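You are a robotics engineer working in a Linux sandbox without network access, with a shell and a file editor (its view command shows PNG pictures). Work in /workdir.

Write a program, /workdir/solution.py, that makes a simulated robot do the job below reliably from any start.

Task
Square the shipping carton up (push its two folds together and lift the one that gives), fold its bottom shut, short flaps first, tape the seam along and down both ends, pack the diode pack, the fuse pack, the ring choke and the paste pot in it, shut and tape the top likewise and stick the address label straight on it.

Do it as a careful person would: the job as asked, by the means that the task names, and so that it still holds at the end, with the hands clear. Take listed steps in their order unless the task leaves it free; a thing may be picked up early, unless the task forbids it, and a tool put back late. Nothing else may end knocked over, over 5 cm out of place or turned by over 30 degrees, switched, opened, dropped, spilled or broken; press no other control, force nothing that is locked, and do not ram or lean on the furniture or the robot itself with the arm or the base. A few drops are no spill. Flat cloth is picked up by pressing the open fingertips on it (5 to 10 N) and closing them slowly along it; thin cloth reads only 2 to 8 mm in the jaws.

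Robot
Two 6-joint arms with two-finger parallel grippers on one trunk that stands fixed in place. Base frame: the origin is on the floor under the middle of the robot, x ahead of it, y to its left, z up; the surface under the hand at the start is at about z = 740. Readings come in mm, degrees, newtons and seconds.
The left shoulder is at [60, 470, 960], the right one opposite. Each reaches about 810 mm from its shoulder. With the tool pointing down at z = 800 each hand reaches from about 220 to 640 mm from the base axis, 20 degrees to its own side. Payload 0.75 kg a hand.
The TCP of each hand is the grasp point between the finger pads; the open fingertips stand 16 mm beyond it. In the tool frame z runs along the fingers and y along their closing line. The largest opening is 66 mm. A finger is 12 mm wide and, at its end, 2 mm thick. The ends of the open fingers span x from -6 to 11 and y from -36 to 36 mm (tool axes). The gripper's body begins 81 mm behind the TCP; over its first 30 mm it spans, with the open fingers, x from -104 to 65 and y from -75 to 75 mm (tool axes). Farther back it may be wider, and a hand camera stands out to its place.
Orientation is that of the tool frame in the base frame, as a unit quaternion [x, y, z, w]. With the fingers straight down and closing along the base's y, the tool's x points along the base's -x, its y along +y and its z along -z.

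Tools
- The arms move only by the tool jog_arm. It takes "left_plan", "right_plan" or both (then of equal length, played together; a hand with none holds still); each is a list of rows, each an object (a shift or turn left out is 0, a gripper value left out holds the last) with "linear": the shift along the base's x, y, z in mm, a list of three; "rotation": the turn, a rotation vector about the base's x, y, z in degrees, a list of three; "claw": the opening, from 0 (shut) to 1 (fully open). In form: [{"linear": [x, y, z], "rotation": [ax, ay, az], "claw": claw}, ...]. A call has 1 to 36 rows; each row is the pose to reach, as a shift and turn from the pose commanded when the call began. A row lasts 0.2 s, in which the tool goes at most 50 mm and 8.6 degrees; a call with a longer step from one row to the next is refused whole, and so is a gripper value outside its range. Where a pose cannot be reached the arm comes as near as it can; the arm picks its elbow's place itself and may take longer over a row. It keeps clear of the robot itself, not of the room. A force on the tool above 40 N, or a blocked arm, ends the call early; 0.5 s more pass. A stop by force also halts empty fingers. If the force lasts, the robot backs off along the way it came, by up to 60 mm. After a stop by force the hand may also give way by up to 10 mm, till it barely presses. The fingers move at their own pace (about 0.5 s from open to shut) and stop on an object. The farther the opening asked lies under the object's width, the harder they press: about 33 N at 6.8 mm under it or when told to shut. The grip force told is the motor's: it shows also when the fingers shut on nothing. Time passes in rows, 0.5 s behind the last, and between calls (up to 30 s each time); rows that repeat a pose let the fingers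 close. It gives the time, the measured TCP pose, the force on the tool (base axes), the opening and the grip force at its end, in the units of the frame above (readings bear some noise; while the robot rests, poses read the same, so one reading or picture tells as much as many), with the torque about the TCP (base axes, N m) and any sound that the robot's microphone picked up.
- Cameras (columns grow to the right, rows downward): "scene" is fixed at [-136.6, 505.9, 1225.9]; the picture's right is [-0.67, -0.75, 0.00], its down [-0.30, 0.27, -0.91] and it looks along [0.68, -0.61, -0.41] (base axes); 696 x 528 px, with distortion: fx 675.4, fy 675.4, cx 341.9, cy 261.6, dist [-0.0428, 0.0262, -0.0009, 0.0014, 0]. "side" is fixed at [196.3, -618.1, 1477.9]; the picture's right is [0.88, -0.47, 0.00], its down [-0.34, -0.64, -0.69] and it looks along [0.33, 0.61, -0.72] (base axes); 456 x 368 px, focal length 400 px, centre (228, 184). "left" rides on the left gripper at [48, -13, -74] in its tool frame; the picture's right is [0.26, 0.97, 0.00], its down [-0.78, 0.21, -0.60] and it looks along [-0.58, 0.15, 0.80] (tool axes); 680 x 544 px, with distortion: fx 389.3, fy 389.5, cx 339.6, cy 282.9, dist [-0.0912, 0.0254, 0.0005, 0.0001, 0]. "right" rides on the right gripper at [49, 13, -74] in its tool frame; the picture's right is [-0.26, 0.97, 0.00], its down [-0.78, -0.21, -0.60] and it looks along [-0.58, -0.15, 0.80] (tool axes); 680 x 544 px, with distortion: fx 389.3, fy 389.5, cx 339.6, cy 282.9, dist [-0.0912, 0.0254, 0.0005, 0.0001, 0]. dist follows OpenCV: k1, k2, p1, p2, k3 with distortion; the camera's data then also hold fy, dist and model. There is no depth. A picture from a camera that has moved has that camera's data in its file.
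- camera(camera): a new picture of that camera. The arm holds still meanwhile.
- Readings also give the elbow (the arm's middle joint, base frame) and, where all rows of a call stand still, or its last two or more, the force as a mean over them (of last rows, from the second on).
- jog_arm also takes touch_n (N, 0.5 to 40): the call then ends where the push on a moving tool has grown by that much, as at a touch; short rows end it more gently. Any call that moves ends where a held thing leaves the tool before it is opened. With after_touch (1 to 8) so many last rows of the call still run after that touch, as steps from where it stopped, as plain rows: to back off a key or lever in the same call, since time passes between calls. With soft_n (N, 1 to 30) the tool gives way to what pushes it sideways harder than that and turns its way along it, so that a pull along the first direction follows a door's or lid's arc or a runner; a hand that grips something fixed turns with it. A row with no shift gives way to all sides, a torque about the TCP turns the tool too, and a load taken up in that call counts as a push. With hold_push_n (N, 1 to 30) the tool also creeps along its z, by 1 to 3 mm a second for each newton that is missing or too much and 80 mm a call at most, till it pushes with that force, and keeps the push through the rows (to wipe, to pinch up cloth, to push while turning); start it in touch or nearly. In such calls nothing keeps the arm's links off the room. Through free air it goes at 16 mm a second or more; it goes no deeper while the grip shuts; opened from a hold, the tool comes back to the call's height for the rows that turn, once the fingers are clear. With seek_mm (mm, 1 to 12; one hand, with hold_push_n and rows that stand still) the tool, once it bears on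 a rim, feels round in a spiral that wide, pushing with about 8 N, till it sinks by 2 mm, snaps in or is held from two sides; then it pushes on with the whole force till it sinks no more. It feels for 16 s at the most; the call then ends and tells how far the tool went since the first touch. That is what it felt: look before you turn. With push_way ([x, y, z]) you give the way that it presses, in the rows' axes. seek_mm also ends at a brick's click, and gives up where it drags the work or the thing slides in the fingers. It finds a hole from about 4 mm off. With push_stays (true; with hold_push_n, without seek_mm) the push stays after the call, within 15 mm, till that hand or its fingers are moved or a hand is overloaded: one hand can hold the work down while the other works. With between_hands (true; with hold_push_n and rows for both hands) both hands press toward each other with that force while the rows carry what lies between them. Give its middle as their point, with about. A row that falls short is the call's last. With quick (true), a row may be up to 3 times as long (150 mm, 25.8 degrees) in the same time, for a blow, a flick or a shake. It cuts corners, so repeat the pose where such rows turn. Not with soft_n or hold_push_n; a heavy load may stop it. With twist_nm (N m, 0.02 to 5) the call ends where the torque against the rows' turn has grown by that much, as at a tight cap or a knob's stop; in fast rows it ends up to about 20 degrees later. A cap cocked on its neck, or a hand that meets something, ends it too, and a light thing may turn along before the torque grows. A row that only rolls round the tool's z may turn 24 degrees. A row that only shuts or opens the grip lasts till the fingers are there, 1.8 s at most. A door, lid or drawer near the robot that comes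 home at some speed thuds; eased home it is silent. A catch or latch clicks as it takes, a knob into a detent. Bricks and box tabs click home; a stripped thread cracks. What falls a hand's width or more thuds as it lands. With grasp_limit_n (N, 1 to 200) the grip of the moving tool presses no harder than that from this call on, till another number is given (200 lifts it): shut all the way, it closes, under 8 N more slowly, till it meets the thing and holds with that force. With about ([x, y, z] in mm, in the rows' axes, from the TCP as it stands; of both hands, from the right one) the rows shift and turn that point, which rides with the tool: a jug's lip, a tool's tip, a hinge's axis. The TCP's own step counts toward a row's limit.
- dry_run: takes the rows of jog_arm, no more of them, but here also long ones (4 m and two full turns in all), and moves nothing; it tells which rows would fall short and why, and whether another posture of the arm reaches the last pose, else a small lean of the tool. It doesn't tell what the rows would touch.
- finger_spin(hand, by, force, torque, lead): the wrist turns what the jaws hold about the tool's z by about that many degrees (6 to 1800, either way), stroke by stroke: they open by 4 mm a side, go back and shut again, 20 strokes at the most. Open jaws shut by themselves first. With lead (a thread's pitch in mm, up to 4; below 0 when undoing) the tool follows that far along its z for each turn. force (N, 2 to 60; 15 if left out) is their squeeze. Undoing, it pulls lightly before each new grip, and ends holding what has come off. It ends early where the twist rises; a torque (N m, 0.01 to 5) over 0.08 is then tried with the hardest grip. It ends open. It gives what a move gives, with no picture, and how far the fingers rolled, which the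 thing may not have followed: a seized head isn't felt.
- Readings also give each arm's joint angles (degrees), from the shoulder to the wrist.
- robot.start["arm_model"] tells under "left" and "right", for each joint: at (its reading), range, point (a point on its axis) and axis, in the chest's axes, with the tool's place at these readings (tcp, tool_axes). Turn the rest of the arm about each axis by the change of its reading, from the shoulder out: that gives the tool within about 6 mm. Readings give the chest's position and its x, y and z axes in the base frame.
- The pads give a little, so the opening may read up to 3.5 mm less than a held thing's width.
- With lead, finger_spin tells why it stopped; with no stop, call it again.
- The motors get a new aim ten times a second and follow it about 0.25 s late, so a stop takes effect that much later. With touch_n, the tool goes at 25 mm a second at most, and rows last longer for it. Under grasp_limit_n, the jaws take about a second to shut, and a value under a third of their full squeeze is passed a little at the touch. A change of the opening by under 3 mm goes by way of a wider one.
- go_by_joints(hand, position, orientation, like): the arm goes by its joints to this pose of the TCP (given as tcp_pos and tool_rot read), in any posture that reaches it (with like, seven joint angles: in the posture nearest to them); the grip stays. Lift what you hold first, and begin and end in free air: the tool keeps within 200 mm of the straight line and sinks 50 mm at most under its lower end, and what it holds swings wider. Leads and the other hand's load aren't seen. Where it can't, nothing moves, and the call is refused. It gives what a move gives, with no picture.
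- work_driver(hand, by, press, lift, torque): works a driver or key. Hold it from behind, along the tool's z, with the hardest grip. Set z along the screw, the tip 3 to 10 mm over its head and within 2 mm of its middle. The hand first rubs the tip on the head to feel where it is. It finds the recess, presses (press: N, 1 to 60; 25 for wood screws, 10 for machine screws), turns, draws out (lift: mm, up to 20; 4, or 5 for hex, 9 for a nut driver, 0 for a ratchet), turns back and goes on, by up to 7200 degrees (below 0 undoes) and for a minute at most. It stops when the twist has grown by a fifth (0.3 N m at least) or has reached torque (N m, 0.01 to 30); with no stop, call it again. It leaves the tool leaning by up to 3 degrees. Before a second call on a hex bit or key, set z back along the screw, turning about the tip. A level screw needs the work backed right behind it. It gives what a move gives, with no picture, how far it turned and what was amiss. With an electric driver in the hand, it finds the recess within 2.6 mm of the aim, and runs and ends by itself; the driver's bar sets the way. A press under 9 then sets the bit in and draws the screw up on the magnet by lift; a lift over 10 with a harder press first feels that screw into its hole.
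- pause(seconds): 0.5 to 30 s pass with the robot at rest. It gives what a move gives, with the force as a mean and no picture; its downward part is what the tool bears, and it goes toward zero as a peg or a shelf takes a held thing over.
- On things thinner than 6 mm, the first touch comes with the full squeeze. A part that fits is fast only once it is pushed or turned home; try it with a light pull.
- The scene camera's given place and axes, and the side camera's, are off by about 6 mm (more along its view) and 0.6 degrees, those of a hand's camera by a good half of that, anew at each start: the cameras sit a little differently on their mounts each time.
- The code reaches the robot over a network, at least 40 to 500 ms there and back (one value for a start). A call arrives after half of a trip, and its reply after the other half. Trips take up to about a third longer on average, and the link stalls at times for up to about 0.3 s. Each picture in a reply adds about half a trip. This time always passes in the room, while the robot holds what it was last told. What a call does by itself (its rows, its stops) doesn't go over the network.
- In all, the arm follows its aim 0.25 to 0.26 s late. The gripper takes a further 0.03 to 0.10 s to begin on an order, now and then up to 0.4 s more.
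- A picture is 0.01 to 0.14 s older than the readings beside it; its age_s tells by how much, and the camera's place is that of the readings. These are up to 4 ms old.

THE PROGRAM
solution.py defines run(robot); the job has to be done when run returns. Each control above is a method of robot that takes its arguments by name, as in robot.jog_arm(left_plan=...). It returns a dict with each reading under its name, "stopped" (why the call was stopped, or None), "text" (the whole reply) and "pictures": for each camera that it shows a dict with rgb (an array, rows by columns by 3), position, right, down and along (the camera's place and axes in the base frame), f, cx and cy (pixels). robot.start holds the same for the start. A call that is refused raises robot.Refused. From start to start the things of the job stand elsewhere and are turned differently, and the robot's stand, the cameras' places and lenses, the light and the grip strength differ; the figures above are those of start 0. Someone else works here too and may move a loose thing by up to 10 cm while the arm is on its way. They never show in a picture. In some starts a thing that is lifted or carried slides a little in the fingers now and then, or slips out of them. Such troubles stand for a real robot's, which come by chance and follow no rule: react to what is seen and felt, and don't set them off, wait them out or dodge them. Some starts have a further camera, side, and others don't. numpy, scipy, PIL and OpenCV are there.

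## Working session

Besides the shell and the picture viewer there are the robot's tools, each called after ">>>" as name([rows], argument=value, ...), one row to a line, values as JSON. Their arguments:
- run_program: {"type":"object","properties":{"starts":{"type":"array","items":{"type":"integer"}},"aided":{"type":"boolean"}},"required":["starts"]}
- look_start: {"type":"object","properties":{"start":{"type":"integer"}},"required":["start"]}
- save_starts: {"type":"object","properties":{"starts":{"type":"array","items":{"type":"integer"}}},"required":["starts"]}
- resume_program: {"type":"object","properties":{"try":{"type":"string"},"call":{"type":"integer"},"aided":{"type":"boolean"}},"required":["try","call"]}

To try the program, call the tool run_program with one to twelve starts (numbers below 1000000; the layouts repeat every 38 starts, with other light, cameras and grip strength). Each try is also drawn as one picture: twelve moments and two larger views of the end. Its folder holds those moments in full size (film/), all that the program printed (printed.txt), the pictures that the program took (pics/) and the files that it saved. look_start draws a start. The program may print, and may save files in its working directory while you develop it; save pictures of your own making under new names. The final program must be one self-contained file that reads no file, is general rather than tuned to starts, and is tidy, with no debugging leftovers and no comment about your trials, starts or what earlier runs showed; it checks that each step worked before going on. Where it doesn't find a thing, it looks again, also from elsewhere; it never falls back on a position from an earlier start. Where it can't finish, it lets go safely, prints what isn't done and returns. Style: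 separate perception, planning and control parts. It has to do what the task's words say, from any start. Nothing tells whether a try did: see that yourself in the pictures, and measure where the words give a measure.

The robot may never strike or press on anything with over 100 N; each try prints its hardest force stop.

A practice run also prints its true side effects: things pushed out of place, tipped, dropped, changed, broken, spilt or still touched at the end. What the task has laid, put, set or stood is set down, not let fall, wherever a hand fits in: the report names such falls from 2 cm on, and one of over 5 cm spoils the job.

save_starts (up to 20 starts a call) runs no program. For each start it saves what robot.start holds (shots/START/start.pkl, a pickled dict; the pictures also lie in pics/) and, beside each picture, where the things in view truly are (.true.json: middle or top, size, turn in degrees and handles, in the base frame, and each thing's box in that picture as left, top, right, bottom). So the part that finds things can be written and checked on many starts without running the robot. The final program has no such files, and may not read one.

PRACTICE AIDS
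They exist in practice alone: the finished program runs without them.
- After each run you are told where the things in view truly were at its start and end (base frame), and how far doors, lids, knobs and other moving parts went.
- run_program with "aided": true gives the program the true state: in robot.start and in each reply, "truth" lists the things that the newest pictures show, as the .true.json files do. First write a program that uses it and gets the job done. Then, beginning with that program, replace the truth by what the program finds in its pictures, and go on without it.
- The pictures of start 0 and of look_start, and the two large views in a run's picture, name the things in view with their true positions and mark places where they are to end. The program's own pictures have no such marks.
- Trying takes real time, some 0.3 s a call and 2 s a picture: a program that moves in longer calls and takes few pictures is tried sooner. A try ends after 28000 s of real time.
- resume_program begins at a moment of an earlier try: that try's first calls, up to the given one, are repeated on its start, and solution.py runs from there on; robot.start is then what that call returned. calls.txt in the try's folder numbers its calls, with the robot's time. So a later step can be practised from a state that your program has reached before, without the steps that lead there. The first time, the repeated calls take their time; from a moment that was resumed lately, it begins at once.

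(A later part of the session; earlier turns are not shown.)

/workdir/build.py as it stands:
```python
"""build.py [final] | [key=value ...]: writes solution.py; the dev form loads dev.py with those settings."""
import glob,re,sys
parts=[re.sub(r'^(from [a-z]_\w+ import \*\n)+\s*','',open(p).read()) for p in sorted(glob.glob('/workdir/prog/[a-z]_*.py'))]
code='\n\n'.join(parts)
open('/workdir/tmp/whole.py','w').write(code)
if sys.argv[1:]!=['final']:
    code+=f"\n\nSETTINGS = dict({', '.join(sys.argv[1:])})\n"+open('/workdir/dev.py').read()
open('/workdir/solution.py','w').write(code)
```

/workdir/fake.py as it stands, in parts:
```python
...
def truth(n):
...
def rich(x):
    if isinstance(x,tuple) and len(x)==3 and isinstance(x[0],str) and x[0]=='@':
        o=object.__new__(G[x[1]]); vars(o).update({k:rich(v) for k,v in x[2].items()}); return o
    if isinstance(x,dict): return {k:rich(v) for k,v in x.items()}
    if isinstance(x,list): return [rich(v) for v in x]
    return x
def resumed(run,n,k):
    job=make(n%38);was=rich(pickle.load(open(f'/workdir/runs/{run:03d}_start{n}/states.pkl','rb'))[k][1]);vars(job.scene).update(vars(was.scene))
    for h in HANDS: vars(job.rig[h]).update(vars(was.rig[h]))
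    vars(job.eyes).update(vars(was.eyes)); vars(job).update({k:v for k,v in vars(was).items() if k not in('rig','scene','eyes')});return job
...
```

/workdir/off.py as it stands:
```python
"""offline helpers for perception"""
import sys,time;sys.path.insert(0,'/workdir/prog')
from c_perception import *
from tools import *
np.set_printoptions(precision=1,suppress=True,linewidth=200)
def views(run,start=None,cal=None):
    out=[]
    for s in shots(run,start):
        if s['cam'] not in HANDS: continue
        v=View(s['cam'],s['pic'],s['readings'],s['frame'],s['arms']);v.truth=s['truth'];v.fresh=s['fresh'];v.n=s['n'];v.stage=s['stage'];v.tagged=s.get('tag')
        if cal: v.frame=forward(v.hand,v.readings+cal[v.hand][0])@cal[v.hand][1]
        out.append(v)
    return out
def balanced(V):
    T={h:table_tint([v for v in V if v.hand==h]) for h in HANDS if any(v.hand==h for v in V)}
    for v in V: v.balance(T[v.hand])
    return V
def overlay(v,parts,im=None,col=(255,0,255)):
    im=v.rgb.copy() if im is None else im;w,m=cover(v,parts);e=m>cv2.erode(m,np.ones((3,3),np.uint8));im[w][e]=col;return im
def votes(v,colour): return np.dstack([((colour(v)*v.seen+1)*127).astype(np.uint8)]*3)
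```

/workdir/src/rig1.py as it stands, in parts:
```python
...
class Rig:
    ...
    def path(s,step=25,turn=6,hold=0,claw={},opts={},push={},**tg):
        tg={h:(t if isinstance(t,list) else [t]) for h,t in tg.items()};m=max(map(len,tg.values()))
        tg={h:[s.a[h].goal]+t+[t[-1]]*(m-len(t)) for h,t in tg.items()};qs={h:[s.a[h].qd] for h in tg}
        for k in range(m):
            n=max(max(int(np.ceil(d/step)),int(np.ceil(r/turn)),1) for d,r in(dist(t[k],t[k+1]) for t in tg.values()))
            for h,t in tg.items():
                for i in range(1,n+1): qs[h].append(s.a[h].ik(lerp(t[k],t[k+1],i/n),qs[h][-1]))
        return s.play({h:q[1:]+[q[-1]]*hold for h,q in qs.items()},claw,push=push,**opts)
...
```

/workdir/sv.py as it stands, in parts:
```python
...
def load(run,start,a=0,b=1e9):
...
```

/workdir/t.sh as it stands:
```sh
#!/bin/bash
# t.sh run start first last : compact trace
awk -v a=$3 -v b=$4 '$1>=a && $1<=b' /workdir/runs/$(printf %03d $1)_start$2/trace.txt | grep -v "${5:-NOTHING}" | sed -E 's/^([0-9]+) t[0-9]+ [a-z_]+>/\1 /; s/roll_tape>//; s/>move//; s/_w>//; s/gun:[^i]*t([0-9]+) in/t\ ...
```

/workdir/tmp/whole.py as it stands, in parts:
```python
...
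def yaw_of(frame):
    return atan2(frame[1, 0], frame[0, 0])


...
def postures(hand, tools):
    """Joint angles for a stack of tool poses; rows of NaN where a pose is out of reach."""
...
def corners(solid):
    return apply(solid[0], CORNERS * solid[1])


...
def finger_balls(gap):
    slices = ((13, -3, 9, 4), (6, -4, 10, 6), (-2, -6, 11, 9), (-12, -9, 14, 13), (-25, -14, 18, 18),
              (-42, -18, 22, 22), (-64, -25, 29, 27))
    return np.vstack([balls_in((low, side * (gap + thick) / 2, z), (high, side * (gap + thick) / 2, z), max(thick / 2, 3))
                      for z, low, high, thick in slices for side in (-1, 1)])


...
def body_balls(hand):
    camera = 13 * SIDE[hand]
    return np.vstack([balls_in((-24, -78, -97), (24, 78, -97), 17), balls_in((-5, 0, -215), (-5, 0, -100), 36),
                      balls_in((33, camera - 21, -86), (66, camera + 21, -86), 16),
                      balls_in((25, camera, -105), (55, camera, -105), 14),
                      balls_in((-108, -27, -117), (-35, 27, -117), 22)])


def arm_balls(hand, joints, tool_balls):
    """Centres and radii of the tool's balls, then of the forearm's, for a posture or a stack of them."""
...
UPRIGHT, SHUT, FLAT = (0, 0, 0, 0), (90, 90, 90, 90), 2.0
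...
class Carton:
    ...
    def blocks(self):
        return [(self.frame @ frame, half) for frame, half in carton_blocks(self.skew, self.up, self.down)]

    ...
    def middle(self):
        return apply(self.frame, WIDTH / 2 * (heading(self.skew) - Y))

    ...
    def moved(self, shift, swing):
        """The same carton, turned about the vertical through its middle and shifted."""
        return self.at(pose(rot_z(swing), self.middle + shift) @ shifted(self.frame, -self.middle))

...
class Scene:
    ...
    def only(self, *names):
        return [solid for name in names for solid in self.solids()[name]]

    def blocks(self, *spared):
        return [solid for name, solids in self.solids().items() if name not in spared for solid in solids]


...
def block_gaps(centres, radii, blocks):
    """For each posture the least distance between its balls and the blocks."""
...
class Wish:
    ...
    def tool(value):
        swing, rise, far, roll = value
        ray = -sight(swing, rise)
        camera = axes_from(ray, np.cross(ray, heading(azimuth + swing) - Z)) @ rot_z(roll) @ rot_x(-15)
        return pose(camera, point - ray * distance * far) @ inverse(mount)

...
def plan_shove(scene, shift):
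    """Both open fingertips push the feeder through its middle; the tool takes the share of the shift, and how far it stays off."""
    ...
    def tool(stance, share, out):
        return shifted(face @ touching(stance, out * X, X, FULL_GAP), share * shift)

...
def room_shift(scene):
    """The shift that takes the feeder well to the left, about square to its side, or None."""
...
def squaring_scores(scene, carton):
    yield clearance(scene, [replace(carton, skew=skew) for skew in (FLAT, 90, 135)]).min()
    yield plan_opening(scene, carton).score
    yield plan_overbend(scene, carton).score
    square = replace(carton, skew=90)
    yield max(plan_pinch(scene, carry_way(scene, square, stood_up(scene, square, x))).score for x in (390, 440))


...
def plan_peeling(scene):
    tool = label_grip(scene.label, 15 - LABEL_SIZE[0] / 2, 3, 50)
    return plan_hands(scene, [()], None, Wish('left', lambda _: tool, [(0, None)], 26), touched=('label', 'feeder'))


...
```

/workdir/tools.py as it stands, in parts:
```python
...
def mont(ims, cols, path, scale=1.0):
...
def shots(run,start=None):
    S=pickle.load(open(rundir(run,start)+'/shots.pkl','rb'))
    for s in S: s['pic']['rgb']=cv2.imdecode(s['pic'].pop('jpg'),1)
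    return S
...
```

```bash
cd /workdir; cat > tmp/u2.py <<'E'
from fake import *
np.set_printoptions(precision=0,suppress=True)
job=resumed(71,11,3); s=job.scene; c=replace(s.carton,skew=FLAT)
t0=time.time()
for yaw in (-100,-90,-80):
  print(yaw)
  for x in range(400,481,16):
    row=[]
    for y in range(-110,-211,-16):
        here=np.append(c.middle[:2],yaw_of(c.frame)); ch=np.array((x,y,yaw))-here; t=c.moved(np.append(ch[:2],0),ch[2])
        r=[]
        for v in squaring_scores(s,t):
            r.append(round(v))
            if v<0: break
        row.append(f'{min(r):4d}/{len(r)}')
    print(x,' '.join(row))
print(time.time()-t0)
E
./py tmp/u2.py
```

```text
-100
400   -1/1   -1/1   -1/1   -1/1   -1/1   -5/1   -5/1
416  -21/2  -17/2  -16/2  -15/2    2/4   -5/1   -5/1
432  -21/2  -15/2  -15/2  -15/2    3/4   -5/1   -5/1
448   -5/1  -16/2  -12/2  -17/2    0/4   -5/1   -5/1
464   -5/1  -16/2  -16/2  -15/2   -5/1   -5/1   -5/1
480   -5/1  -16/2  -15/2  -17/2   -5/1   -5/1   -5/1
-90
400   -5/1  -18/3  -18/3  -19/3  -18/3  -18/3   -5/1
416   -5/1  -13/2  -12/2  -12/3  -12/3  -12/3   -5/1
432   -5/1  -13/2  -10/2    0/4    3/4   -5/1   -5/1
448   -5/1  -17/2  -15/2    0/4    6/4   -5/1   -5/1
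464   -5/1  -17/2  -17/2  -11/2  -10/2   -5/1   -5/1
480   -5/1  -17/2  -15/2  -17/2  -22/2   -5/1   -5/1
-80
400  -11/1  -11/1  -11/1  -11/1  -11/1  -11/1  -11/1
416   -5/1   -5/1  -19/3  -19/3  -19/3  -19/3  -19/3
432   -5/1   -5/1  -13/3  -11/2  -14/2  -11/2   -5/1
448   -5/1   -5/1    0/4  -17/2  -22/2  -22/2   -5/1
464   -5/1   -5/1    0/4  -19/2  -22/2  -22/2   -5/1
480   -5/1   -5/1    0/4  -19/2  -22/2  -22/2   -5/1
16.82350206375122
```

```bash
cd /workdir; cat > tmp/u3.py <<'E'
from fake import *
np.set_printoptions(precision=1,suppress=True)
job=resumed(71,11,2); s=job.scene
shift=room_shift(s); p=plan_shove(s,shift); print(shift,p.score)
(h,tool),=p.tools.items()
for smp in ((0,15),(0,0),(1,0)):
    T=tool(*smp); q=postures(h,T); print(smp,T[:3,3],T[:3,2],T[:3,0],q)
    balls=np.vstack([finger_balls(66),body_balls(h)]); c,r=arm_balls(h,q,balls)
    g=np.array([block_gaps(c[i:i+1],r[i:i+1],s.carton.blocks()) for i in range(len(c))]); i=g.argmin(); print(g[i],i,len(finger_balls(66)),len(balls),c[i],r[i],balls[i] if i<len(balls) else '')
print([ (corners(b)[:,2].max().round(1)) for b in s.carton.blocks()])
E
./py tmp/u3.py; python - <<'E'
import json
d=json.load(open('/workdir/shots/11/pics/000_scene.true.json')) if __import__('os').path.exists('/workdir/shots/11/pics/000_scene.true.json') else None
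import glob
f=glob.glob('/workdir/shots/11/**/*scene*.true.json',recursive=True)[0]
d=json.load(open(f))
for t in (d if isinstance(d,list) else d.get('things',d)):
    print(t if not isinstance(t,dict) else {k:v for k,v in t.items() if k in('name','centre','size','top')})
E
```

```text
[18.5 45.1  0. ] 1.326455349692826
(0, 15) [435.   51.4 769.4] [ 0.2  0.7 -0.6] [-0.1  0.7  0.7] [48.3 52.7 79.  89.5 19.6 58.3]
6.138991986104958 66 44 72 [412.4 -91.9 777.5] 22.0 [ -86.   -5. -117.   22.]
(0, 0) [436.6  66.3 769.4] [ 0.2  0.7 -0.6] [-0.1  0.7  0.7] [49.3 54.6 74.8 83.4 19.  65.5]
6.645233234449478 66 44 72 [414.1 -77.  777.5] 22.0 [ -86.   -5. -117.   22.]
(1, 0) [455.1 111.5 769.4] [ 0.2  0.7 -0.6] [-0.1  0.7  0.7] [50.9 63.5 55.5 56.3 21.4 95.2]
8.107864804575968 66 44 72 [432.5 -31.8 777.5] 22.0 [ -86.   -5. -117.   22.]
[np.float64(746.0), np.float64(746.0), np.float64(746.0), np.float64(749.5), np.float64(749.5), np.float64(749.5), np.float64(749.5), np.float64(749.5), np.float64(749.5), np.float64(741.1), np.float64(741.1), np.float64(741.1)]
{'name': 'shipping carton', 'centre': [450.0, -51.0, 742.0], 'size': [200.0, 91.0, 4.0]}
{'name': 'diode pack', 'centre': [609.0, 203.0, 759.0], 'size': [80.0, 45.0, 28.0]}
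{'name': 'shipping carton inside', 'top': [411.0, -57.0, 813.0], 'size': [188.0, 128.0]}
{'name': 'fuse pack', 'centre': [596.0, 299.0, 760.0], 'size': [60.0, 40.0, 30.0]}
{'name': 'ring choke', 'centre': [685.0, 210.0, 756.0], 'size': [46.0, 46.0, 22.0]}
{'name': 'paste pot', 'centre': [672.0, 304.0, 760.0], 'size': [46.0, 46.0, 30.0]}
{'name': 'address label', 'centre': [430.0, 141.0, 815.0], 'size': [76.0, 114.0, 0.0]}
{'name': 'shipping carton left bottom flap', 'centre': [369.0, -32.0, 748.0]}
{'name': 'shipping carton front bottom flap', 'centre': [369.0, -62.0, 742.0]}
{'name': 'shipping carton left wall', 'centre': [446.0, -21.0, 748.0]}
{'name': 'shipping carton back bottom flap', 'centre': [388.0, -201.0, 751.0]}
{'name': 'shipping carton back wall', 'centre': [469.0, -190.0, 751.0]}
{'name': 'shipping carton right bottom flap', 'centre': [396.0, -230.0, 744.0]}
{'name': 'shipping carton left top flap', 'centre': [523.0, -11.0, 748.0]}
{'name': 'shipping carton front top flap', 'centre': [531.0, -40.0, 742.0]}
{'name': 'shipping carton right wall', 'centre': [473.0, -220.0, 744.0]}
```

```bash
cd /workdir; for n in 39 41 6 13 16 22 27 29 68; do echo "## $n"; grep -E "TROUBLE|MOVED|FAILED|stopped|thud|== end" runs/071_start$n/out.txt | sed 's/(the readings are from after the stop); the commanded pose is now the measured one//' | cut -c1-190; done
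```

```text
## 39
TROUBLE the fold did not give @ 90 open_carton>_t
TROUBLE a short flap sprang back @ 519 fold_short_flaps>_t
TROUBLE a short flap sprang back @ 545 fold_short_flaps>_t
== end call 763 t1771 real 2874 cpu 134
## 41
TROUBLE the carton is not square yet @ 141 overbend>_t
256 !! ['stopped in row 8 (right hand): the force on the tool passed its limit at 40 N (the readings are from after the stop) (hand on the other arm); the commanded pose is now the measured 
TROUBLE stopped in row 8 (right hand): the force on the tool passed its limit at 40 N (the readings are from after the stop) (hand on the other arm); the commanded pose is now the measured o
259 !! ['stopped in row 4 (right hand): the force on the tool passed its limit at 40 N (the readings are from after the stop) (hand on the other arm); the commanded pose is now the measured 
TROUBLE stopped in row 4 (right hand): the force on the tool passed its limit at 40 N (the readings are from after the stop) (hand on the other arm); the commanded pose is now the measured o
TROUBLE a short flap sprang back @ 582 fold_short_flaps>_t
== end call 826 t2170 real 3216 cpu 174
## 6
TROUBLE the fuse pack is not where it was seen @ 402 pack>fetch_good>take>confirm>_t
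TROUBLE the fuse pack is not where it was seen @ 413 pack>fetch_good>take>confirm>_t
707 !! ['stopped in row 2 (left hand): the force on the tool passed its limit at 55 N ']
TROUBLE stopped in row 2 (left hand): the force on the tool passed its limit at 55 N  @ 707 stick_label>peel_label>settle>_t
TROUBLE out of reach @ 742 stick_label>move>_t
TROUBLE out of reach @ 746 recover>see>see_carton>look>travel>_t
TROUBLE out of reach @ 749 recover>see>see_carton>look>travel>_t
TROUBLE out of reach @ 752 recover>see>see_carton>look>travel>_t
752 FAILED ("Trouble(Stopped('out of reach'))", ['attempt'])
755 give_up FAILED Traceback (most recent call last):
    raise Stopped(reply['stopped'] or 'out of reach')
<run_path>.Stopped: TROUBLE out of reach @ 752 recover>see>see_carton>look>travel>_t
<run_path>.Trouble: TROUBLE out of reach @ 752 _t
    raise Stopped(reply['stopped'] or 'out of reach')
<run_path>.Stopped: TROUBLE out of reach @ 755 give_up>rest>travel>_t
== end call 755 t1988 real 2950 cpu 141
## 13
TROUBLE out of reach @ 650 stick_label>peel_label>settle>_t
== end call 766 t1958 real 3075 cpu 152
## 16
TROUBLE the tape does not take on the near end @ 283 tape>roll_tape>lay_near_end>_t
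TROUBLE the tape does not take on the near end @ 349 tape>roll_tape>lay_near_end>_t
TROUBLE the ring choke is not where it was seen @ 587 pack>fetch_good>take>confirm>_t
== end call 926 t2190 real 3373 cpu 161
## 22
TROUBLE the fold did not give @ 106 open_carton>_t
TROUBLE the tape tore @ 659 tape>roll_tape>lay>_t
== end call 869 t1985 real 3106 cpu 149
## 27
TROUBLE the tape tore @ 634 tape>roll_tape>lay>_t
TROUBLE out of reach @ 738 stick_label>peel_label>move>_t
TROUBLE out of reach @ 770 stick_label>peel_label>move>_t
== end call 867 t1997 real 3346 cpu 176
## 29
TROUBLE the fold did not give @ 105 open_carton>_t
== end call 778 t1718 real 2725 cpu 145
## 68
TROUBLE the carton did not turn over @ 336 turn_over>_t
== end call 734 t1725 real 2816 cpu 156
```

```bash
cd /workdir; ./t.sh 71 6 703 709; echo ...;  ./t.sh 71 6 738 755 | cut -c1-200; echo; ./t.sh 71 13 646 651; echo; ./t.sh 71 27 734 739;  ./t.sh 71 27 766 771; grep -n "out of reach" runs/071_start6/printed.txt | head -5; sed -n '742,743p' runs/071_start6/calls.txt | cut -c1-600
```

```text
704 peel_label>travel |l [254 205 853] e[-2 0 2] F[1 -2 5] g25.9/0 c[390 -137 787]y-177t90 
706 peel_label |l [279 208 824] e[-6 -1 8] F[-17 8 30] g24.9/0 c[390 -137 787]y-177t90 
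707 peel_label>settle |l [279 208 825] e[0 0 0] F[-2 0 5] g26.9/0 c[390 -137 787]y-177t90 
708 withdraw>stay |r [326 -373 994] e[0 0 0] F[2 1 2] g66.2/0 c[390 -137 787]y-177t90 
709 withdraw>stay |l [278 206 825] e[0 0 -1] F[-2 2 2] g26.3/0 c[390 -137 787]y-177t90 
...
738 move |r [376 -52 852] e[-1 0 -2] F[1 0 -7] g0.0/26 c[389 -136 787]y-177t90 
739 move |r [331 -56 842] e[-2 -2 0] F[0 2 4] g0.0/26 c[389 -136 787]y-177t90 
740 move |r [331 -56 836] e[-2 -2 -4] F[1 0 5] g0.0/26 c[389 -136 787]y-177t90 
741 move |r [332 -53 854] e[-1 1 0] F[0 0 -6] g0.0/26 c[389 -136 787]y-177t90 
742 move |r [336 -49 854] e[0 0 0] F[-4 -10 1] g0.0/26 c[389 -136 787]y-177t90 
743 withdraw>stay |r [336 -49 854] e[0 0 0] F[-4 -9 1] g0.0/25 c[389 -136 787]y-177t90 
744 withdraw |r [333 -46 894] e[-3 3 -5] F[0 0 -6] g0.0/25 c[389 -136 787]y-177t90 
745 withdraw>stay |l [263 -59 909] e[-2 -1 0] F[1 2 -4] g10.2/0 c[389 -136 787]y-177t90 
746 see>see_carton>look>travel |l [250 42 929] e[0 0 0] F[3 -14 -1] g66.0/0 c[389 -136 787]y-177t90 
747 withdraw>stay |r [333 -42 902] e[-2 4 2] F[-2 -5 -3] g0.0/26 c[389 -136 787]y-177t90 
748 withdraw>stay |l [250 43 928] e[0 0 0] F[4 -16 -1] g66.0/0 c[389 -136 787]y-177t90 
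749 see>see_carton>look>travel |l [249 43 929] e[0 0 0] F[2 -15 -1] g66.0/0 c[389 -136 787]y-177t90 
750 withdraw>stay |r [332 -37 906] e[-2 4 4] F[-2 -6 -4] g0.0/26 c[389 -136 787]y-177t90 
751 withdraw>stay |l [249 43 928] e[0 0 0] F[2 -11 -2] g66.0/0 c[389 -136 787]y-177t90 
752 see>see_carton>look>travel |l [248 43 928] e[0 0 0] F[3 -10 -3] g66.0/0 c[389 -136 787]y-177t90 
753 withdraw>stay |r [330 -31 911] e[-2 5 4] F[-2 -6 -3] g0.0/26 c[389 -136 787]y-177t90 
754 withdraw>stay |l [248 43 930] e[0 0 1] F[4 -16 -1] g66.0/0 c[389 -136 787]y-177t90 
755 rest>travel |l [249 44 930] e[0 0 0] F[3 -15 -1] g66.0/0 c[389 -136 787]y-177t90 

647 peel_label>travel |l [235 180 848] e[1 1 2] F[0 -2 4] g25.7/0 c[409 -147 787]y-178t90 
649 peel_label |l [260 188 814] e[-2 1 2] F[0 -3 4] g25.7/0 c[409 -147 787]y-178t90 
650 peel_label>settle |l [260 188 814] e[0 0 0] F[-1 -2 4] g25.7/0 c[409 -147 787]y-178t90 
651 withdraw>stay |r [325 -373 997] e[0 0 0] F[7 3 3] g65.8/0 c[409 -147 787]y-178t90 

734 peel_label>find_feeder>find>look>travel |l [240 217 968] e[0 0 -1] F[-4 6 -3] g65.8/0 c[410 -142 787]y-178t90 
736 peel_label>travel |l [229 192 847] e[-1 1 0] F[0 -2 3] g26.2/0 c[410 -142 787]y-178t90 
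738 peel_label |l [254 199 816] e[0 0 0] F[-1 -1 3] g26.2/0 c[410 -142 787]y-178t90 
739 withdraw>stay |r [325 -374 997] e[0 0 0] F[6 4 2] g65.9/0 c[410 -142 787]y-178t90 
766 peel_label>find_feeder>find>look>travel |l [239 218 967] e[0 1 -2] F[-4 7 -2] g66.1/0 c[408 -142 787]y-178t90 
768 peel_label>travel |l [229 191 845] e[0 0 -3] F[0 -2 4] g26.3/0 c[408 -142 787]y-178t90 
770 peel_label |l [255 199 817] e[0 0 0] F[0 -2 4] g26.3/0 c[408 -142 787]y-178t90 
771 withdraw>stay |r [325 -374 997] e[0 -1 0] F[5 2 1] g66.1/0 c[408 -142 787]y-178t90 
742 1967.3 s jog_arm
743 1968.8 s jog_arm
```

```bash
cd /workdir; sed -n 60,211p prog/a_geometry.py; cat dev.py
```

```text
    matrix[..., axis, axis] = 1
    matrix[..., i, i] = matrix[..., j, j] = cos(angle)
    matrix[..., j, i] = sin(angle)
    matrix[..., i, j] = -matrix[..., j, i]
    return matrix


def rot_x(angle):
    return turn(0, angle)


def rot_y(angle):
    return turn(1, angle)


def rot_z(angle):
    return turn(2, angle)


def from_rotvec(vector):
    return cv2.Rodrigues(np.radians(np.asarray(vector, float)))[0]


def to_rotvec(matrix):
    return Rotation.from_matrix(matrix).as_rotvec(degrees=True)


def axes_from(z, x):
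    """Rotation with the given z axis and with its x axis as near to x as can be."""
    z = unit(z)
    x = unit(x - np.dot(x, z) * z)
    return np.column_stack([x, np.cross(z, x), z])


def leaning(azimuth, lean, roll):
    """Tool axes: fingers down, the wrist leaning toward the azimuth; at roll 0 the camera is below."""
    return rot_z(azimuth) @ rot_y(lean) @ np.diag([1.0, -1.0, -1.0]) @ rot_z(roll)


def pose(rotation=None, position=(0, 0, 0)):
    matrix = np.eye(4)
    if rotation is not None:
        matrix[:3, :3] = rotation
    matrix[:3, 3] = position
    return matrix


def flat_pose(x, y, z, yaw):
    return pose(rot_z(yaw), (x, y, z))


def yaw_of(frame):
    return atan2(frame[1, 0], frame[0, 0])


def inverse(frame):
    return pose(frame[:3, :3].T, -frame[:3, :3].T @ frame[:3, 3])


def apply(frame, points):
    return np.asarray(points, float) @ frame[:3, :3].T + frame[:3, 3]


def shifted(frame, shift):
    return pose(frame[:3, :3], frame[:3, 3] + shift)


def backed(tool, length):
    """The tool's pose drawn back along its fingers."""
    return shifted(tool, -length * tool[:3, 2])


def blend(start, end, share):
    rotation = from_rotvec(share * to_rotvec(end[:3, :3] @ start[:3, :3].T)) @ start[:3, :3]
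    return pose(rotation, start[:3, 3] + share * (end[:3, 3] - start[:3, 3]))


def apart(a, b):
    """Distance and angle between two poses."""
    cosine = (np.trace(a[:3, :3].T @ b[:3, :3]) - 1) / 2
    return np.linalg.norm(a[:3, 3] - b[:3, 3]), np.degrees(np.arccos(np.clip(cosine, -1, 1)))


HANDS = ('left', 'right')
OTHER = {'left': 'right', 'right': 'left'}
SIDE = {'left': -1, 'right': 1}
SHOULDER = {'left': np.array([60.0, 470, 960]), 'right': np.array([60.0, -470, 960])}
UPPER_ARM = np.array([59.55, 0, 300])
FOREARM, WRIST_TO_TCP, FULL_GAP = 300.0, 199.75, 66.0
JOINT_LOW = np.array([-175, -104, 2, -175, 0, -175.0])    # the wrist is kept on one side of its singularity
JOINT_HIGH = np.array([175, 73, 178, 175, 126, 175.0])
FINGERTIP = np.array([3, 0, 16.0])


def links(hand, joints):
    """Rotations behind each joint, the elbow and the wrist, for one posture or a stack of them."""
    joints = np.asarray(joints, float)
    rotations, rotation = [], np.eye(3)
    for k, axis in enumerate((2, 1, 1, 2, 1, 2)):
        rotation = rotation @ turn(axis, joints[..., k] * (SIDE[hand] if axis == 2 else 1))
        rotations.append(rotation)
    elbow = SHOULDER[hand] + rotations[1] @ UPPER_ARM
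    return rotations, elbow, elbow + FOREARM * rotations[2][..., 2]


def forward(hand, joints):
    rotations, _, wrist = links(hand, joints)
    return pose(rotations[5], wrist + WRIST_TO_TCP * rotations[5][:, 2])


def joint_axes(hand, joints):
    """A point on each joint's axis, the axes' directions, and the TCP."""
    r, elbow, wrist = links(hand, joints)
    side = SIDE[hand]
    points = np.array([SHOULDER[hand], SHOULDER[hand], elbow, wrist, wrist, wrist])
    axes = np.array([side * r[0][:, 2], r[1][:, 1], r[2][:, 1], side * r[3][:, 2], r[4][:, 1], side * r[5][:, 2]])
    return points, axes, wrist + WRIST_TO_TCP * r[5][:, 2]


def jacobian(hand, joints):
    """The TCP's motion, in metres and radians, for a radian of each joint."""
    points, axes, tcp = joint_axes(hand, joints)
    return np.vstack([np.cross(axes, tcp - points).T / 1000, axes.T])


def postures(hand, tools):
    """Joint angles for a stack of tool poses; rows of NaN where a pose is out of reach."""
    tools = np.asarray(tools, float)
    wrist = tools[..., :3, 3] - WRIST_TO_TCP * tools[..., :3, 2] - SHOULDER[hand]
    upper, crook = np.linalg.norm(UPPER_ARM), atan2(UPPER_ARM[0], UPPER_ARM[2])
    cosine = ((wrist ** 2).sum(-1) - upper ** 2 - FOREARM ** 2) / (2 * upper * FOREARM)
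    bend = np.degrees(np.arccos(np.where(np.abs(cosine) <= 1, cosine, np.nan)))
    swing = atan2(wrist[..., 1], wrist[..., 0])
    pitch = (atan2(np.hypot(wrist[..., 0], wrist[..., 1]), wrist[..., 2])
             - atan2(FOREARM * sin(bend), upper + FOREARM * cos(bend)))
    m = np.swapaxes(rot_z(swing) @ rot_y(pitch + bend), -1, -2) @ tools[..., :3, :3]
    side = SIDE[hand]
    return np.stack([side * swing, pitch - crook, bend + crook, side * atan2(m[..., 1, 2], m[..., 0, 2]),
                     np.degrees(np.arccos(np.clip(m[..., 2, 2], -1, 1))),
                     side * atan2(m[..., 2, 1], -m[..., 2, 0])], -1)


def with_tip_at(rotation, point, tip=FINGERTIP):
    """Tool pose that puts a point of the fingers on a point in the room."""
    return pose(rotation, point - rotation @ np.asarray(tip, float))


def touching(rotation, point, normal, gap=0.0):
    """Tool pose whose foremost fingertip corner lies in the face through point with that normal."""
    local = rotation.T @ normal
    lead = 5 * abs(local[0]) + (gap / 2 + 2) * abs(local[1])
    return with_tip_at(rotation, point + lead * normal)
import sys, pickle, glob, time, traceback, os
np.set_printoptions(precision=1, suppress=True, linewidth=200)
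class Spy:
    """counts calls, keeps pictures and truth"""
    def __init__(s, robot): s.r=robot; s.start=robot.start; s.Refused=robot.Refused; s.n=0; s.truth={}; s.last=robot.start; s.note(robot.start)
    def note(s, rep):
        s.fresh={t['name'].replace('shipping carton','c'):t for t in rep.get('truth') or []}; s.truth.update(s.fresh); s.last=rep
    def __getattr__(s, name):
        def call(**kw):
            rep=getattr(s.r,name)(**kw); s.n+=1; s.note(rep)
            extra=[l for l in rep['text'].split('\n') if not l.startswith(('stops so far','t:','left_','right_','chest','left joints','right joints'))]
            if extra and name!='camera' and extra!=['heard: rip']: print(s.n,'!!',extra)
            return rep
        return call
SHOTS=[]; SPY=None; STAGE=['']; TRACE=open('trace.txt','w',buffering=1) if 'runs' in os.getcwd() else None
def callers(): return '>'.join(f.name for f in traceback.extract_stack() if f.name not in('run','attempt','<module>','callers','picture','play','call','<listcomp>') and 'solution' in f.filename)
_init=View.__init__
def init(self,hand,picture,readings,frame,arms):
    _init(self,hand,picture,readings,frame,arms)
    p=dict(picture); p['jpg']=cv2.imencode('.png',p.pop('rgb'))[1]
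    SHOTS.append(dict(n=SPY.n,stage=STAGE[0],cam=hand,pic=p,frame=frame,arms=arms,readings=readings,truth=dict(SPY.truth),fresh=list(SPY.fresh),tag=callers(),scene=pickle.dumps(plain(JOB.scene)),tint=JOB.rig[hand].tint))
View.__init__=init
_play=Rig.play
def play(self,rows,gaps=None,pushes=None):
    try: _play(self,rows,gaps,pushes)
    finally:
        if TRACE: print(SPY.n,f"t{SPY.last.get('t',0):.0f}",callers(),state(*rows),tr(),things(),file=TRACE)
        if any(k in callers() for k in SETTINGS.get('snap',())) and 'settle' not in callers(): snap()
def snap():
    for cam in SETTINGS.get('cams',('side',)):
        try: cv2.imwrite(f'snap_{SPY.n:03d}_{cam}.png',SPY.camera(camera=cam)['pictures'][cam]['rgb'][...,::-1])
        except SPY.Refused: pass
def things():
    out=''
    for a in JOB.rig.arms.values():
        name=a.held[0] if a.held else 'gun' if a.hand=='right' and 'gun' in callers() else None
        t=SPY.fresh.get({'gun':'red tape gun','label':'address label'}.get(name,name))
        if t: out+=f" {name}:{np.array(t['centre'],int)}y{t['yaw']:.0f}t{t['tilt']} intool{apply(inverse(a.tool),t['centre']).round().astype(int)}"+(f" M{(a.moment@a.tool[:3,:3])[2]:.2f}" if name=='gun' else '')
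    return out+(''.join(' '+l for l in SPY.last['text'].splitlines() if l.startswith('heard')))
Rig.play=play
def plain(x):
    if isinstance(x,(Arm,Rig,Scene,Job,Carton,Eyes)): return ('@',type(x).__name__,{k:plain(v) for k,v in vars(x).items() if k!='robot' and not(k in('scene','rig') and isinstance(x,(Rig,Eyes)))})
    if isinstance(x,dict): return {k:plain(v) for k,v in x.items()}
    if isinstance(x,tuple) and x and isinstance(x[0],Carton): return [plain(v) for v in x]
    return x
def rich(x):
    if isinstance(x,tuple) and len(x)==3 and isinstance(x[0],str) and x[0]=='@':
        o=object.__new__(globals()[x[1]]); vars(o).update({k:rich(v) for k,v in x[2].items()}); return o
    if isinstance(x,dict): return {k:rich(v) for k,v in x.items()}
    if isinstance(x,list): return [rich(v) for v in x]
    return x
_trouble=Trouble.__init__
def _t(self,*a): _trouble(self,*a); self.where=f'{SPY.n if SPY else 0} {callers()}'
Trouble.__init__=_t
Trouble.__str__=lambda self: f'TROUBLE {self.args[0].args[0] if isinstance(self.args[0],Trouble) else self.args[0]} @ {self.where}'
def tr():
    T=SPY.fresh if SPY else {}
    c=T.get('c')
    return ' '.join(f"{''.join(w[0] for w in k.split()[1:])}={t['now']:.0f}" for k,t in sorted(T.items()) if 'now' in t and abs(t['now'])>1.4 and abs(t['now']-90)>3.5 and (k not in('c back wall','c right wall') or 'c left wall' not in T))+(f" c{np.array(c['centre'],int)}y{c['yaw']:.0f}t{c['tilt']}" if c else '')
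def state(*hands):
    g=JOB.rig
    return ' '.join(f'|{h[0]} {apply(g[h].tool,FINGERTIP).round().astype(int)} e{(g[h].tool-g[h].goal)[:3,3].round().astype(int)} F{g[h].force.round().astype(int)} g{g[h].gap:.1f}/{SPY.last.get(h+"_grip_force",0):.0f}' for h in hands).replace('[ ','[').replace('  ',' ')
def dbg(tag, *hands): print(SPY.n if SPY else '',tag,state(*hands),tr())
def mine():
    c=JOB.scene.carton
    return '' if c is None else f"mine{apply(c.frame,(0,-WIDTH/2-1.75,0)).round().astype(int)}y{yaw_of(c.frame):.0f} sk{c.skew:.0f} up{np.array(c.up,int)}"
_see=Eyes.see_carton
def see(self,*a,**k):
    was=mine(); v=_see(self,*a,**k); print(SPY.n,'  see',was,'->',mine(),'| true',tr()); return v
Eyes.see_carton=see
for _k in ('drag','draw','carry'):
    def _w(self,goal,*a,_f=getattr(Job,_k),_k=_k,**k):
        print(SPY.n,'  '+_k,goal.middle[:2].round(),round(yaw_of(goal.frame))); return _f(self,goal,*a,**k)
    setattr(Job,_k,_w)
TRIES=SETTINGS.get('tries',TRIES)
if os.path.exists('/workdir/patch.py'): exec(open('/workdir/patch.py').read())
def run(robot):
    global SPY, JOB
    sys.stdout=open('out.txt','w',buffering=1); SPY=Spy(robot); JOB=job=Job(SPY); first=0; states={}; t0=time.time()
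    if 'resume' in SETTINGS:
        r,first=SETTINGS['resume']; n=os.getcwd().split('start')[-1]; states=pickle.load(open(f'/workdir/runs/{r:03d}_start{n}/states.pkl','rb'))
        SPY.n,was,SPY.truth=states[first]; was=rich(was); vars(job.scene).update(vars(was.scene))
        for h in HANDS: vars(job.rig[h]).update(vars(was.rig[h]))
        vars(job.eyes).update(vars(was.eyes)); vars(job).update({k:v for k,v in vars(was).items() if k not in('rig','scene','eyes')}); job.rig.rng=was.rig.rng; job.rig.take(robot.start)
    try:
        for k,(name,stage) in list(enumerate(job.stages()))[first:SETTINGS.get('until',99)]:
            if k not in SETTINGS.get('only',range(99)): continue
            states[k]=pickle.loads(pickle.dumps((SPY.n,plain(job),SPY.truth))); STAGE[0]=k; print(f"== {k} {name} call {SPY.n} t{SPY.last.get('t',0):.0f} real {time.time()-t0:.0f}")
            try: job.attempt(stage) if not SETTINGS.get('once') else stage()
            except Trouble as e:
                if k not in SETTINGS.get('goon',()): raise
                print(SPY.n,'SKIPPED',repr(e)); job.give_up()
            states[k+1]=pickle.loads(pickle.dumps((SPY.n,plain(job),SPY.truth)))
            pickle.dump(states,open('states.pkl','wb'))
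    except Exception as e:
        print(SPY.n,'FAILED',(repr(e),[f.name for f in traceback.extract_tb(e.__traceback__)[1:]]) if isinstance(e,Trouble) else traceback.format_exc(limit=-4))
        try: job.give_up()
        except Exception as e: print(SPY.n,'give_up FAILED',traceback.format_exc(limit=-2))
    print(f"== end call {SPY.n} t{SPY.last.get('t',0):.0f} real {time.time()-t0:.0f} cpu {time.process_time():.0f}")
    pickle.dump(states,open('states.pkl','wb')); pickle.dump(SHOTS,open('shots.pkl','wb'))
```

```bash
cd /workdir; for n in 6 13 27; do grep -E '!!' runs/071_start$n/out.txt | grep -v "heard" | cut -c1-420 | head -4; done; cat > tmp/u4.py <<'E'
from fake import *
np.set_printoptions(precision=1,suppress=True)
for n in (6,13,27,39,41,16,22,29,68):
    S=pickle.load(open(f'/workdir/runs/071_start{n}/shots.pkl','rb'))
    sh=[s for s in S if 'peel_label' in s['tag'] and 'confirm' in s['tag']]
    for s in sh[:1]:
        sc=rich(pickle.loads(s['scene'])); p=plan_peeling(sc); T=p.tools['left']()
        t=s['truth']['address label']
        print(n,'label',sc.label[:3,3],round(yaw_of(sc.label),1),'true',t['centre'],t['yaw'],'score',round(p.score),'q',postures('left',T),'offs',s['readings'] if 0 else '',sc.table)
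E
./py tmp/u4.py
```

```text
707 !! ['stopped in row 2 (left hand): the force on the tool passed its limit at 55 N (the readings are from after the stop); the commanded pose is now the measured one']
742 !! ['right hand out of reach, approached as far as the arm can: row 2 (row 2: the arm would meet the other arm; short by 9.0 mm and 0.0 degrees)']
746 !! ['left hand out of reach, approached as far as the arm can: row 7 (row 7: the arm would meet the other arm; short by 6.0 mm and 2.0 degrees)']
749 !! ['left hand out of reach, approached as far as the arm can: row 1 (row 1: the arm would meet the other arm; short by 11.0 mm and 4.0 degrees)']
650 !! ["left hand out of reach, approached as far as the arm can: row 1 (row 1: the arm would meet the robot's body; short by 3.0 mm and 1.0 degrees)"]
738 !! ["left hand out of reach, approached as far as the arm can: row 8 (row 8: the arm would meet the robot's body; short by 5.0 mm and 0.0 degrees)"]
770 !! ["left hand out of reach, approached as far as the arm can: row 8 (row 8: the arm would meet the robot's body; short by 4.0 mm and 0.0 degrees)"]
6 label [325.9 216.6 813. ] 9.7 true [321.0, 220.0, 815.0] -80.0 score 11 q [ 72.9  15.5 131.7 -61.5  46.5  42.1] offs  739.7041742749105
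13 label [302.6 199.1 809.1] 16.7 true [304.0, 197.0, 815.0] -74.0 score 7 q [ 77.8  20.1 124.4 -52.8  53.6  43.9] offs  739.8892354651307
27 label [298.9 207.1 810. ] 12.8 true [300.0, 210.0, 815.0] -77.0 score 8 q [ 78.3  17.4 129.1 -56.1  50.8  44.6] offs  739.7011170528161
39 label [331.1 205.5 812.6] -0.8 true [331.0, 206.0, 815.0] -91.0 score 11 q [ 71.2  13.2 136.  -71.1  39.8  41. ] offs  742.6748370391199
41 label [378.3 228.3 810.6] -18.0 true [382.0, 226.0, 815.0] -109.0 score 12 q [  52.4    8.8  144.8 -110.2   22.7   49.4] offs  736.6291126637889
16 label [360.1 220.2 813.6] 1.5 true [358.0, 219.0, 815.0] -89.0 score 20 q [ 65.1  13.4 135.2 -72.9  38.1  39.2] offs  741.7777727943592
22 label [348.1 229.9 814.1] -11.0 true [346.0, 228.0, 815.0] -102.0 score 17 q [ 62.1   7.7 145.2 -91.1  30.   44.8] offs  741.7993096141373
29 label [394.2 222.  813.4] -26.8 true [391.0, 222.0, 815.0] -116.0 score 2 q [  44.6    8.5  144.1 -134.    15.9   59. ] offs  740.3466992593436
68 label [383.4 222.6 810. ] -24.5 true [383.0, 224.0, 815.0] -115.0 score 6 q [  48.     8.6  145.3 -126.9   18.7   56.8] offs  738.2704741875837
```

```bash
cd /workdir; cat > tmp/u5.py <<'E'
from sv import *
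import inspect,sv
print(inspect.getsource(sv)[:1800])
E
./py tmp/u5.py; ./t.sh 71 6 710 726 | cut -c1-200
```

```text
"""sv.py run start first last [scale]: the pictures of those calls with the believed carton drawn in"""
from off import *
import b_models
def rich(x):
    if isinstance(x,tuple) and len(x)==3 and isinstance(x[0],str) and x[0]=='@':
        o=object.__new__(getattr(b_models,x[1])); vars(o).update({k:rich(v) for k,v in x[2].items()}); return o
    if isinstance(x,dict): return {k:rich(v) for k,v in x.items()}
    return x
def load(run,start,a=0,b=1e9):
    out=[]
    for s in pickle.load(open(rundir(run,start)+'/shots.pkl','rb')):
        if a<=s['n']<=b:
            s['pic']['rgb']=cv2.imdecode(s['pic'].pop('jpg'),1)
            v=View(s['cam'],s['pic'],s['readings'],s['frame'],s['arms']);v.truth=s['truth'];v.n=s['n'];v.stage=s['stage'];v.tag=s['tag'];v.scene=rich(pickle.loads(s['scene']));v.fresh=s['fresh']
            if s['tint'] is not None: v.balance(s['tint'])
            out.append(v)
    return out
def drawn(v,c=None):
    im=v.rgb.copy();c=c or v.scene.carton
    if c is not None: overlay(v,[corners(b) for b in c.blocks()],im)
    return tag(im,f'{v.n} {v.tag[-28:]}')
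if __name__=='__main__':
    a=sys.argv[1:];V=load(*map(int,a[:4]));mont([drawn(v) for v in V],min(len(V),3),'tmp/a.png',float(a[4]) if len(a)>4 else .6)

710 withdraw |l [250 202 859] e[1 -1 0] F[1 0 -6] g26.3/0 c[390 -137 787]y-177t90 
711 see>see_carton>look>travel |l [286 90 1040] e[0 3 -4] F[1 0 -6] g66.1/0 c[390 -137 787]y-177t90 
713 see>see_carton>look>travel |r [260 -224 1047] e[-2 -1 -2] F[-4 -5 -5] g66.2/0 c[390 -137 787]y-177t90 
715 rest>travel |r [327 -372 1001] e[1 0 4] F[5 2 3] g66.2/0 c[390 -137 787]y-177t90 
716 peel_label>find_feeder>find>look>travel |l [277 262 998] e[0 -2 2] F[7 -8 2] g66.1/0 c[390 -137 787]y-177t90 
718 peel_label>find_feeder>find>look>travel |l [270 225 965] e[-1 0 -3] F[-5 8 -2] g66.1/0 c[390 -137 787]y-177t90 
720 peel_label>travel |l [255 205 848] e[-1 0 -2] F[1 -2 4] g26.0/0 c[390 -137 787]y-177t90 
722 peel_label |l [285 210 814] e[0 0 -1] F[-2 0 4] g26.0/0 c[390 -137 787]y-177t90 
723 peel_label>close>stay |l [282 208 817] e[-3 -2 1] F[-8 4 13] g8.3/33 c[390 -137 787]y-177t90 
724 peel_label |l [285 210 986] e[0 0 0] F[0 -1 -7] g0.1/33 c[390 -137 787]y-177t90 label:[305 216 947]y-79t59 intool[6 -9 59]
725 travel |r [450 -117 898] e[1 2 -2] F[-7 -7 0] g0.0/26 c[390 -137 787]y-177t90 label:[305 215 948]y-79t59 intool[6 -10 60]
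726 move |l [359 -53 950] e[2 0 3] F[1 -3 5] g0.1/33 c[390 -137 787]y-177t90 label:[389 -48 915]y-86t52 intool[7 -8 62]
```

```bash
cd /workdir; cat > tmp/u5.py <<'E'
from sv import *
V=load(71,6,700,722)
V=[v for v in V if 'peel' in v.tag]
ims=[]
for v in V:
    im=v.rgb.copy(); sc=v.scene
    overlay(v,[corners(b) for b in sc.only('feeder','label')],im); ims.append(tag(im,f'{v.n} {v.tag[-20:]}'))
    print(v.n,sc.label[:3,3].round(1),round(yaw_of(sc.label),1),v.truth['address label']['centre'],v.truth['address label']['yaw'],[ (k,t['centre'],t['size']) for k,t in v.truth.items() if 'feeder' in k])
mont([ims[i] for i in (1,2,-1)],3,'tmp/a.png',.8)
E
./py tmp/u5.py
```

```text
701 [326.7 216.6 811.1] 9.5 [321.0, 220.0, 815.0] -80.0 [('label feeder', [347.0, 224.0, 777.0], [120.0, 118.0, 75.0])]
703 [326.7 216.6 811.1] 9.5 [321.0, 220.0, 815.0] -80.0 [('label feeder', [347.0, 224.0, 777.0], [120.0, 118.0, 75.0])]
705 [325.9 216.6 813. ] 9.7 [321.0, 220.0, 815.0] -80.0 [('label feeder', [347.0, 224.0, 777.0], [120.0, 118.0, 75.0])]
717 [325.9 216.6 813. ] 9.7 [321.0, 220.0, 815.0] -80.0 [('label feeder', [347.0, 224.0, 777.0], [120.0, 118.0, 75.0])]
719 [325.9 216.6 813. ] 9.7 [321.0, 220.0, 815.0] -80.0 [('label feeder', [347.0, 224.0, 777.0], [120.0, 118.0, 75.0])]
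721 [325.9 216.6 812.6] 9.2 [321.0, 220.0, 815.0] -80.0 [('label feeder', [347.0, 224.0, 777.0], [120.0, 118.0, 75.0])]
```

View /workdir/tmp/a.png

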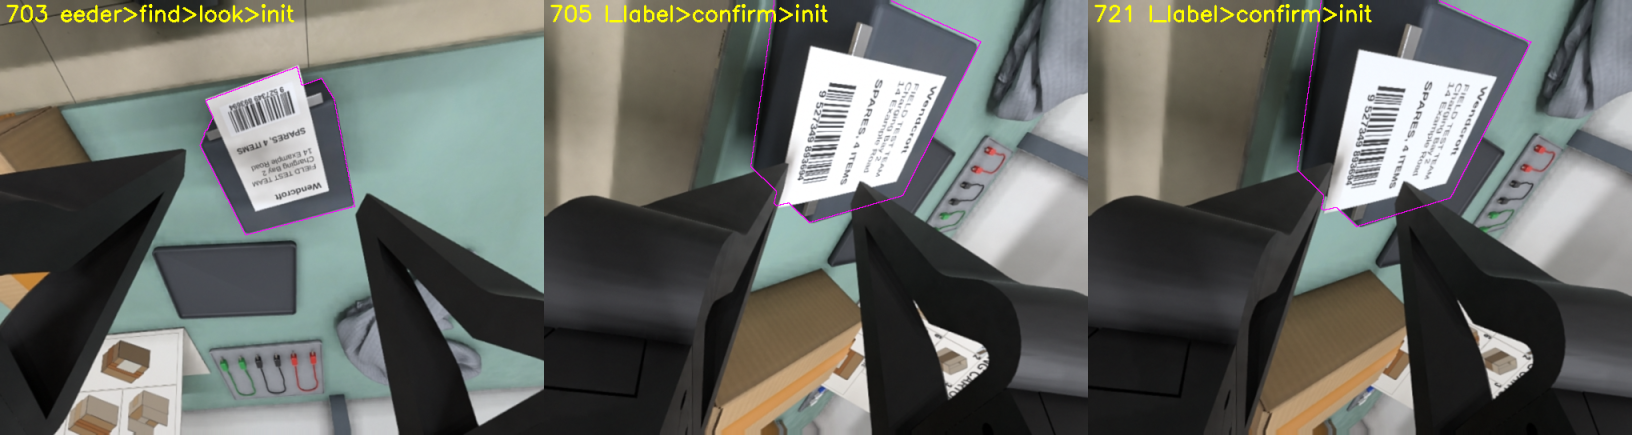

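```bash
cd /workdir; ./t.sh 71 41 247 266 | cut -c1-200; ls runs/071_start6/film; cat > tmp/u5.py <<'E'
from tools import *
import cv2,glob
f=sorted(glob.glob('/workdir/runs/071_start6/film/*.png'))[-1]
im=cv2.imread(f); print(im.shape); cv2.imwrite('/workdir/tmp/a.png',im)
E
./py tmp/u5.py
```

```text
248 see>see_carton>look>travel |r [263 -267 1115] e[0 -2 4] F[1 1 -5] g66.0/0 bbf=53 fbf=53 c[396 -208 856]y-2t90 
250 shut_seam>rest>travel |l [326 372 999] e[0 0 2] F[8 -3 2] g66.1/0 bbf=53 fbf=53 c[396 -208 856]y-2t90 
251 shut_seam>travel |r [458 -137 971] e[0 1 0] F[-13 -11 -5] g66.0/0 bbf=53 fbf=53 c[396 -208 856]y-2t90 
253 shut_seam |r [457 -137 900] e[-1 0 -1] F[1 1 19] g64.8/0 c[396 -209 856]y-2t90 
254 shut_seam>press_top>travel |l [345 -134 935] e[-3 -3 0] F[-5 15 0] g66.1/0 c[396 -209 856]y-2t90 
255 shut_seam>press_top |l [347 -133 905] e[-1 -2 0] F[-1 -2 18] g66.1/0 c[396 -209 856]y-2t90 
256 shut_seam |r [461 -145 939] e[0 0 0] F[7 6 4] g66.0/0 bbf=61 fbf=68 c[396 -217 856]y-5t90 
257 withdraw>stay |r [461 -145 939] e[0 0 0] F[8 6 4] g66.0/0 bbf=61 fbf=68 c[396 -217 856]y-5t90 
258 withdraw |r [460 -148 968] e[0 -3 -17] F[-19 -15 -21] g66.0/0 bbf=53 fbf=53 c[395 -217 856]y-6t90 
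259 withdraw |r [461 -147 978] e[0 0 0] F[17 13 5] g66.0/0 bbf=53 fbf=53 c[395 -217 856]y-6t90 
260 withdraw>stay |r [461 -147 978] e[0 0 0] F[16 13 5] g66.0/0 bbf=53 fbf=53 c[395 -217 856]y-6t90 
261 withdraw |r [461 -149 1027] e[0 -2 4] F[-14 -12 -7] g66.0/0 bbf=53 fbf=53 c[395 -217 856]y-6t90 
262 withdraw>stay |l [363 -139 978] e[0 1 -1] F[1 1 1] g66.1/0 bbf=53 fbf=53 c[395 -217 856]y-6t90 
263 see>see_carton>look>travel |l [294 31 1096] e[-2 0 -7] F[4 -12 3] g66.1/0 bbf=53 fbf=53 c[395 -217 856]y-6t90 
265 see>see_carton>look>travel |r [262 -267 1117] e[-1 -1 5] F[5 5 6] g66.0/0 bbf=53 fbf=53 c[395 -217 856]y-6t90 
00_0s.png
01_69s.png
02_119s.png
03_205s.png
04_298s.png
05_488s.png
06_674s.png
07_983s.png
08_1154s.png
09_1426s.png
10_1680s.png
11_1988s.png
(400, 640, 3)
```

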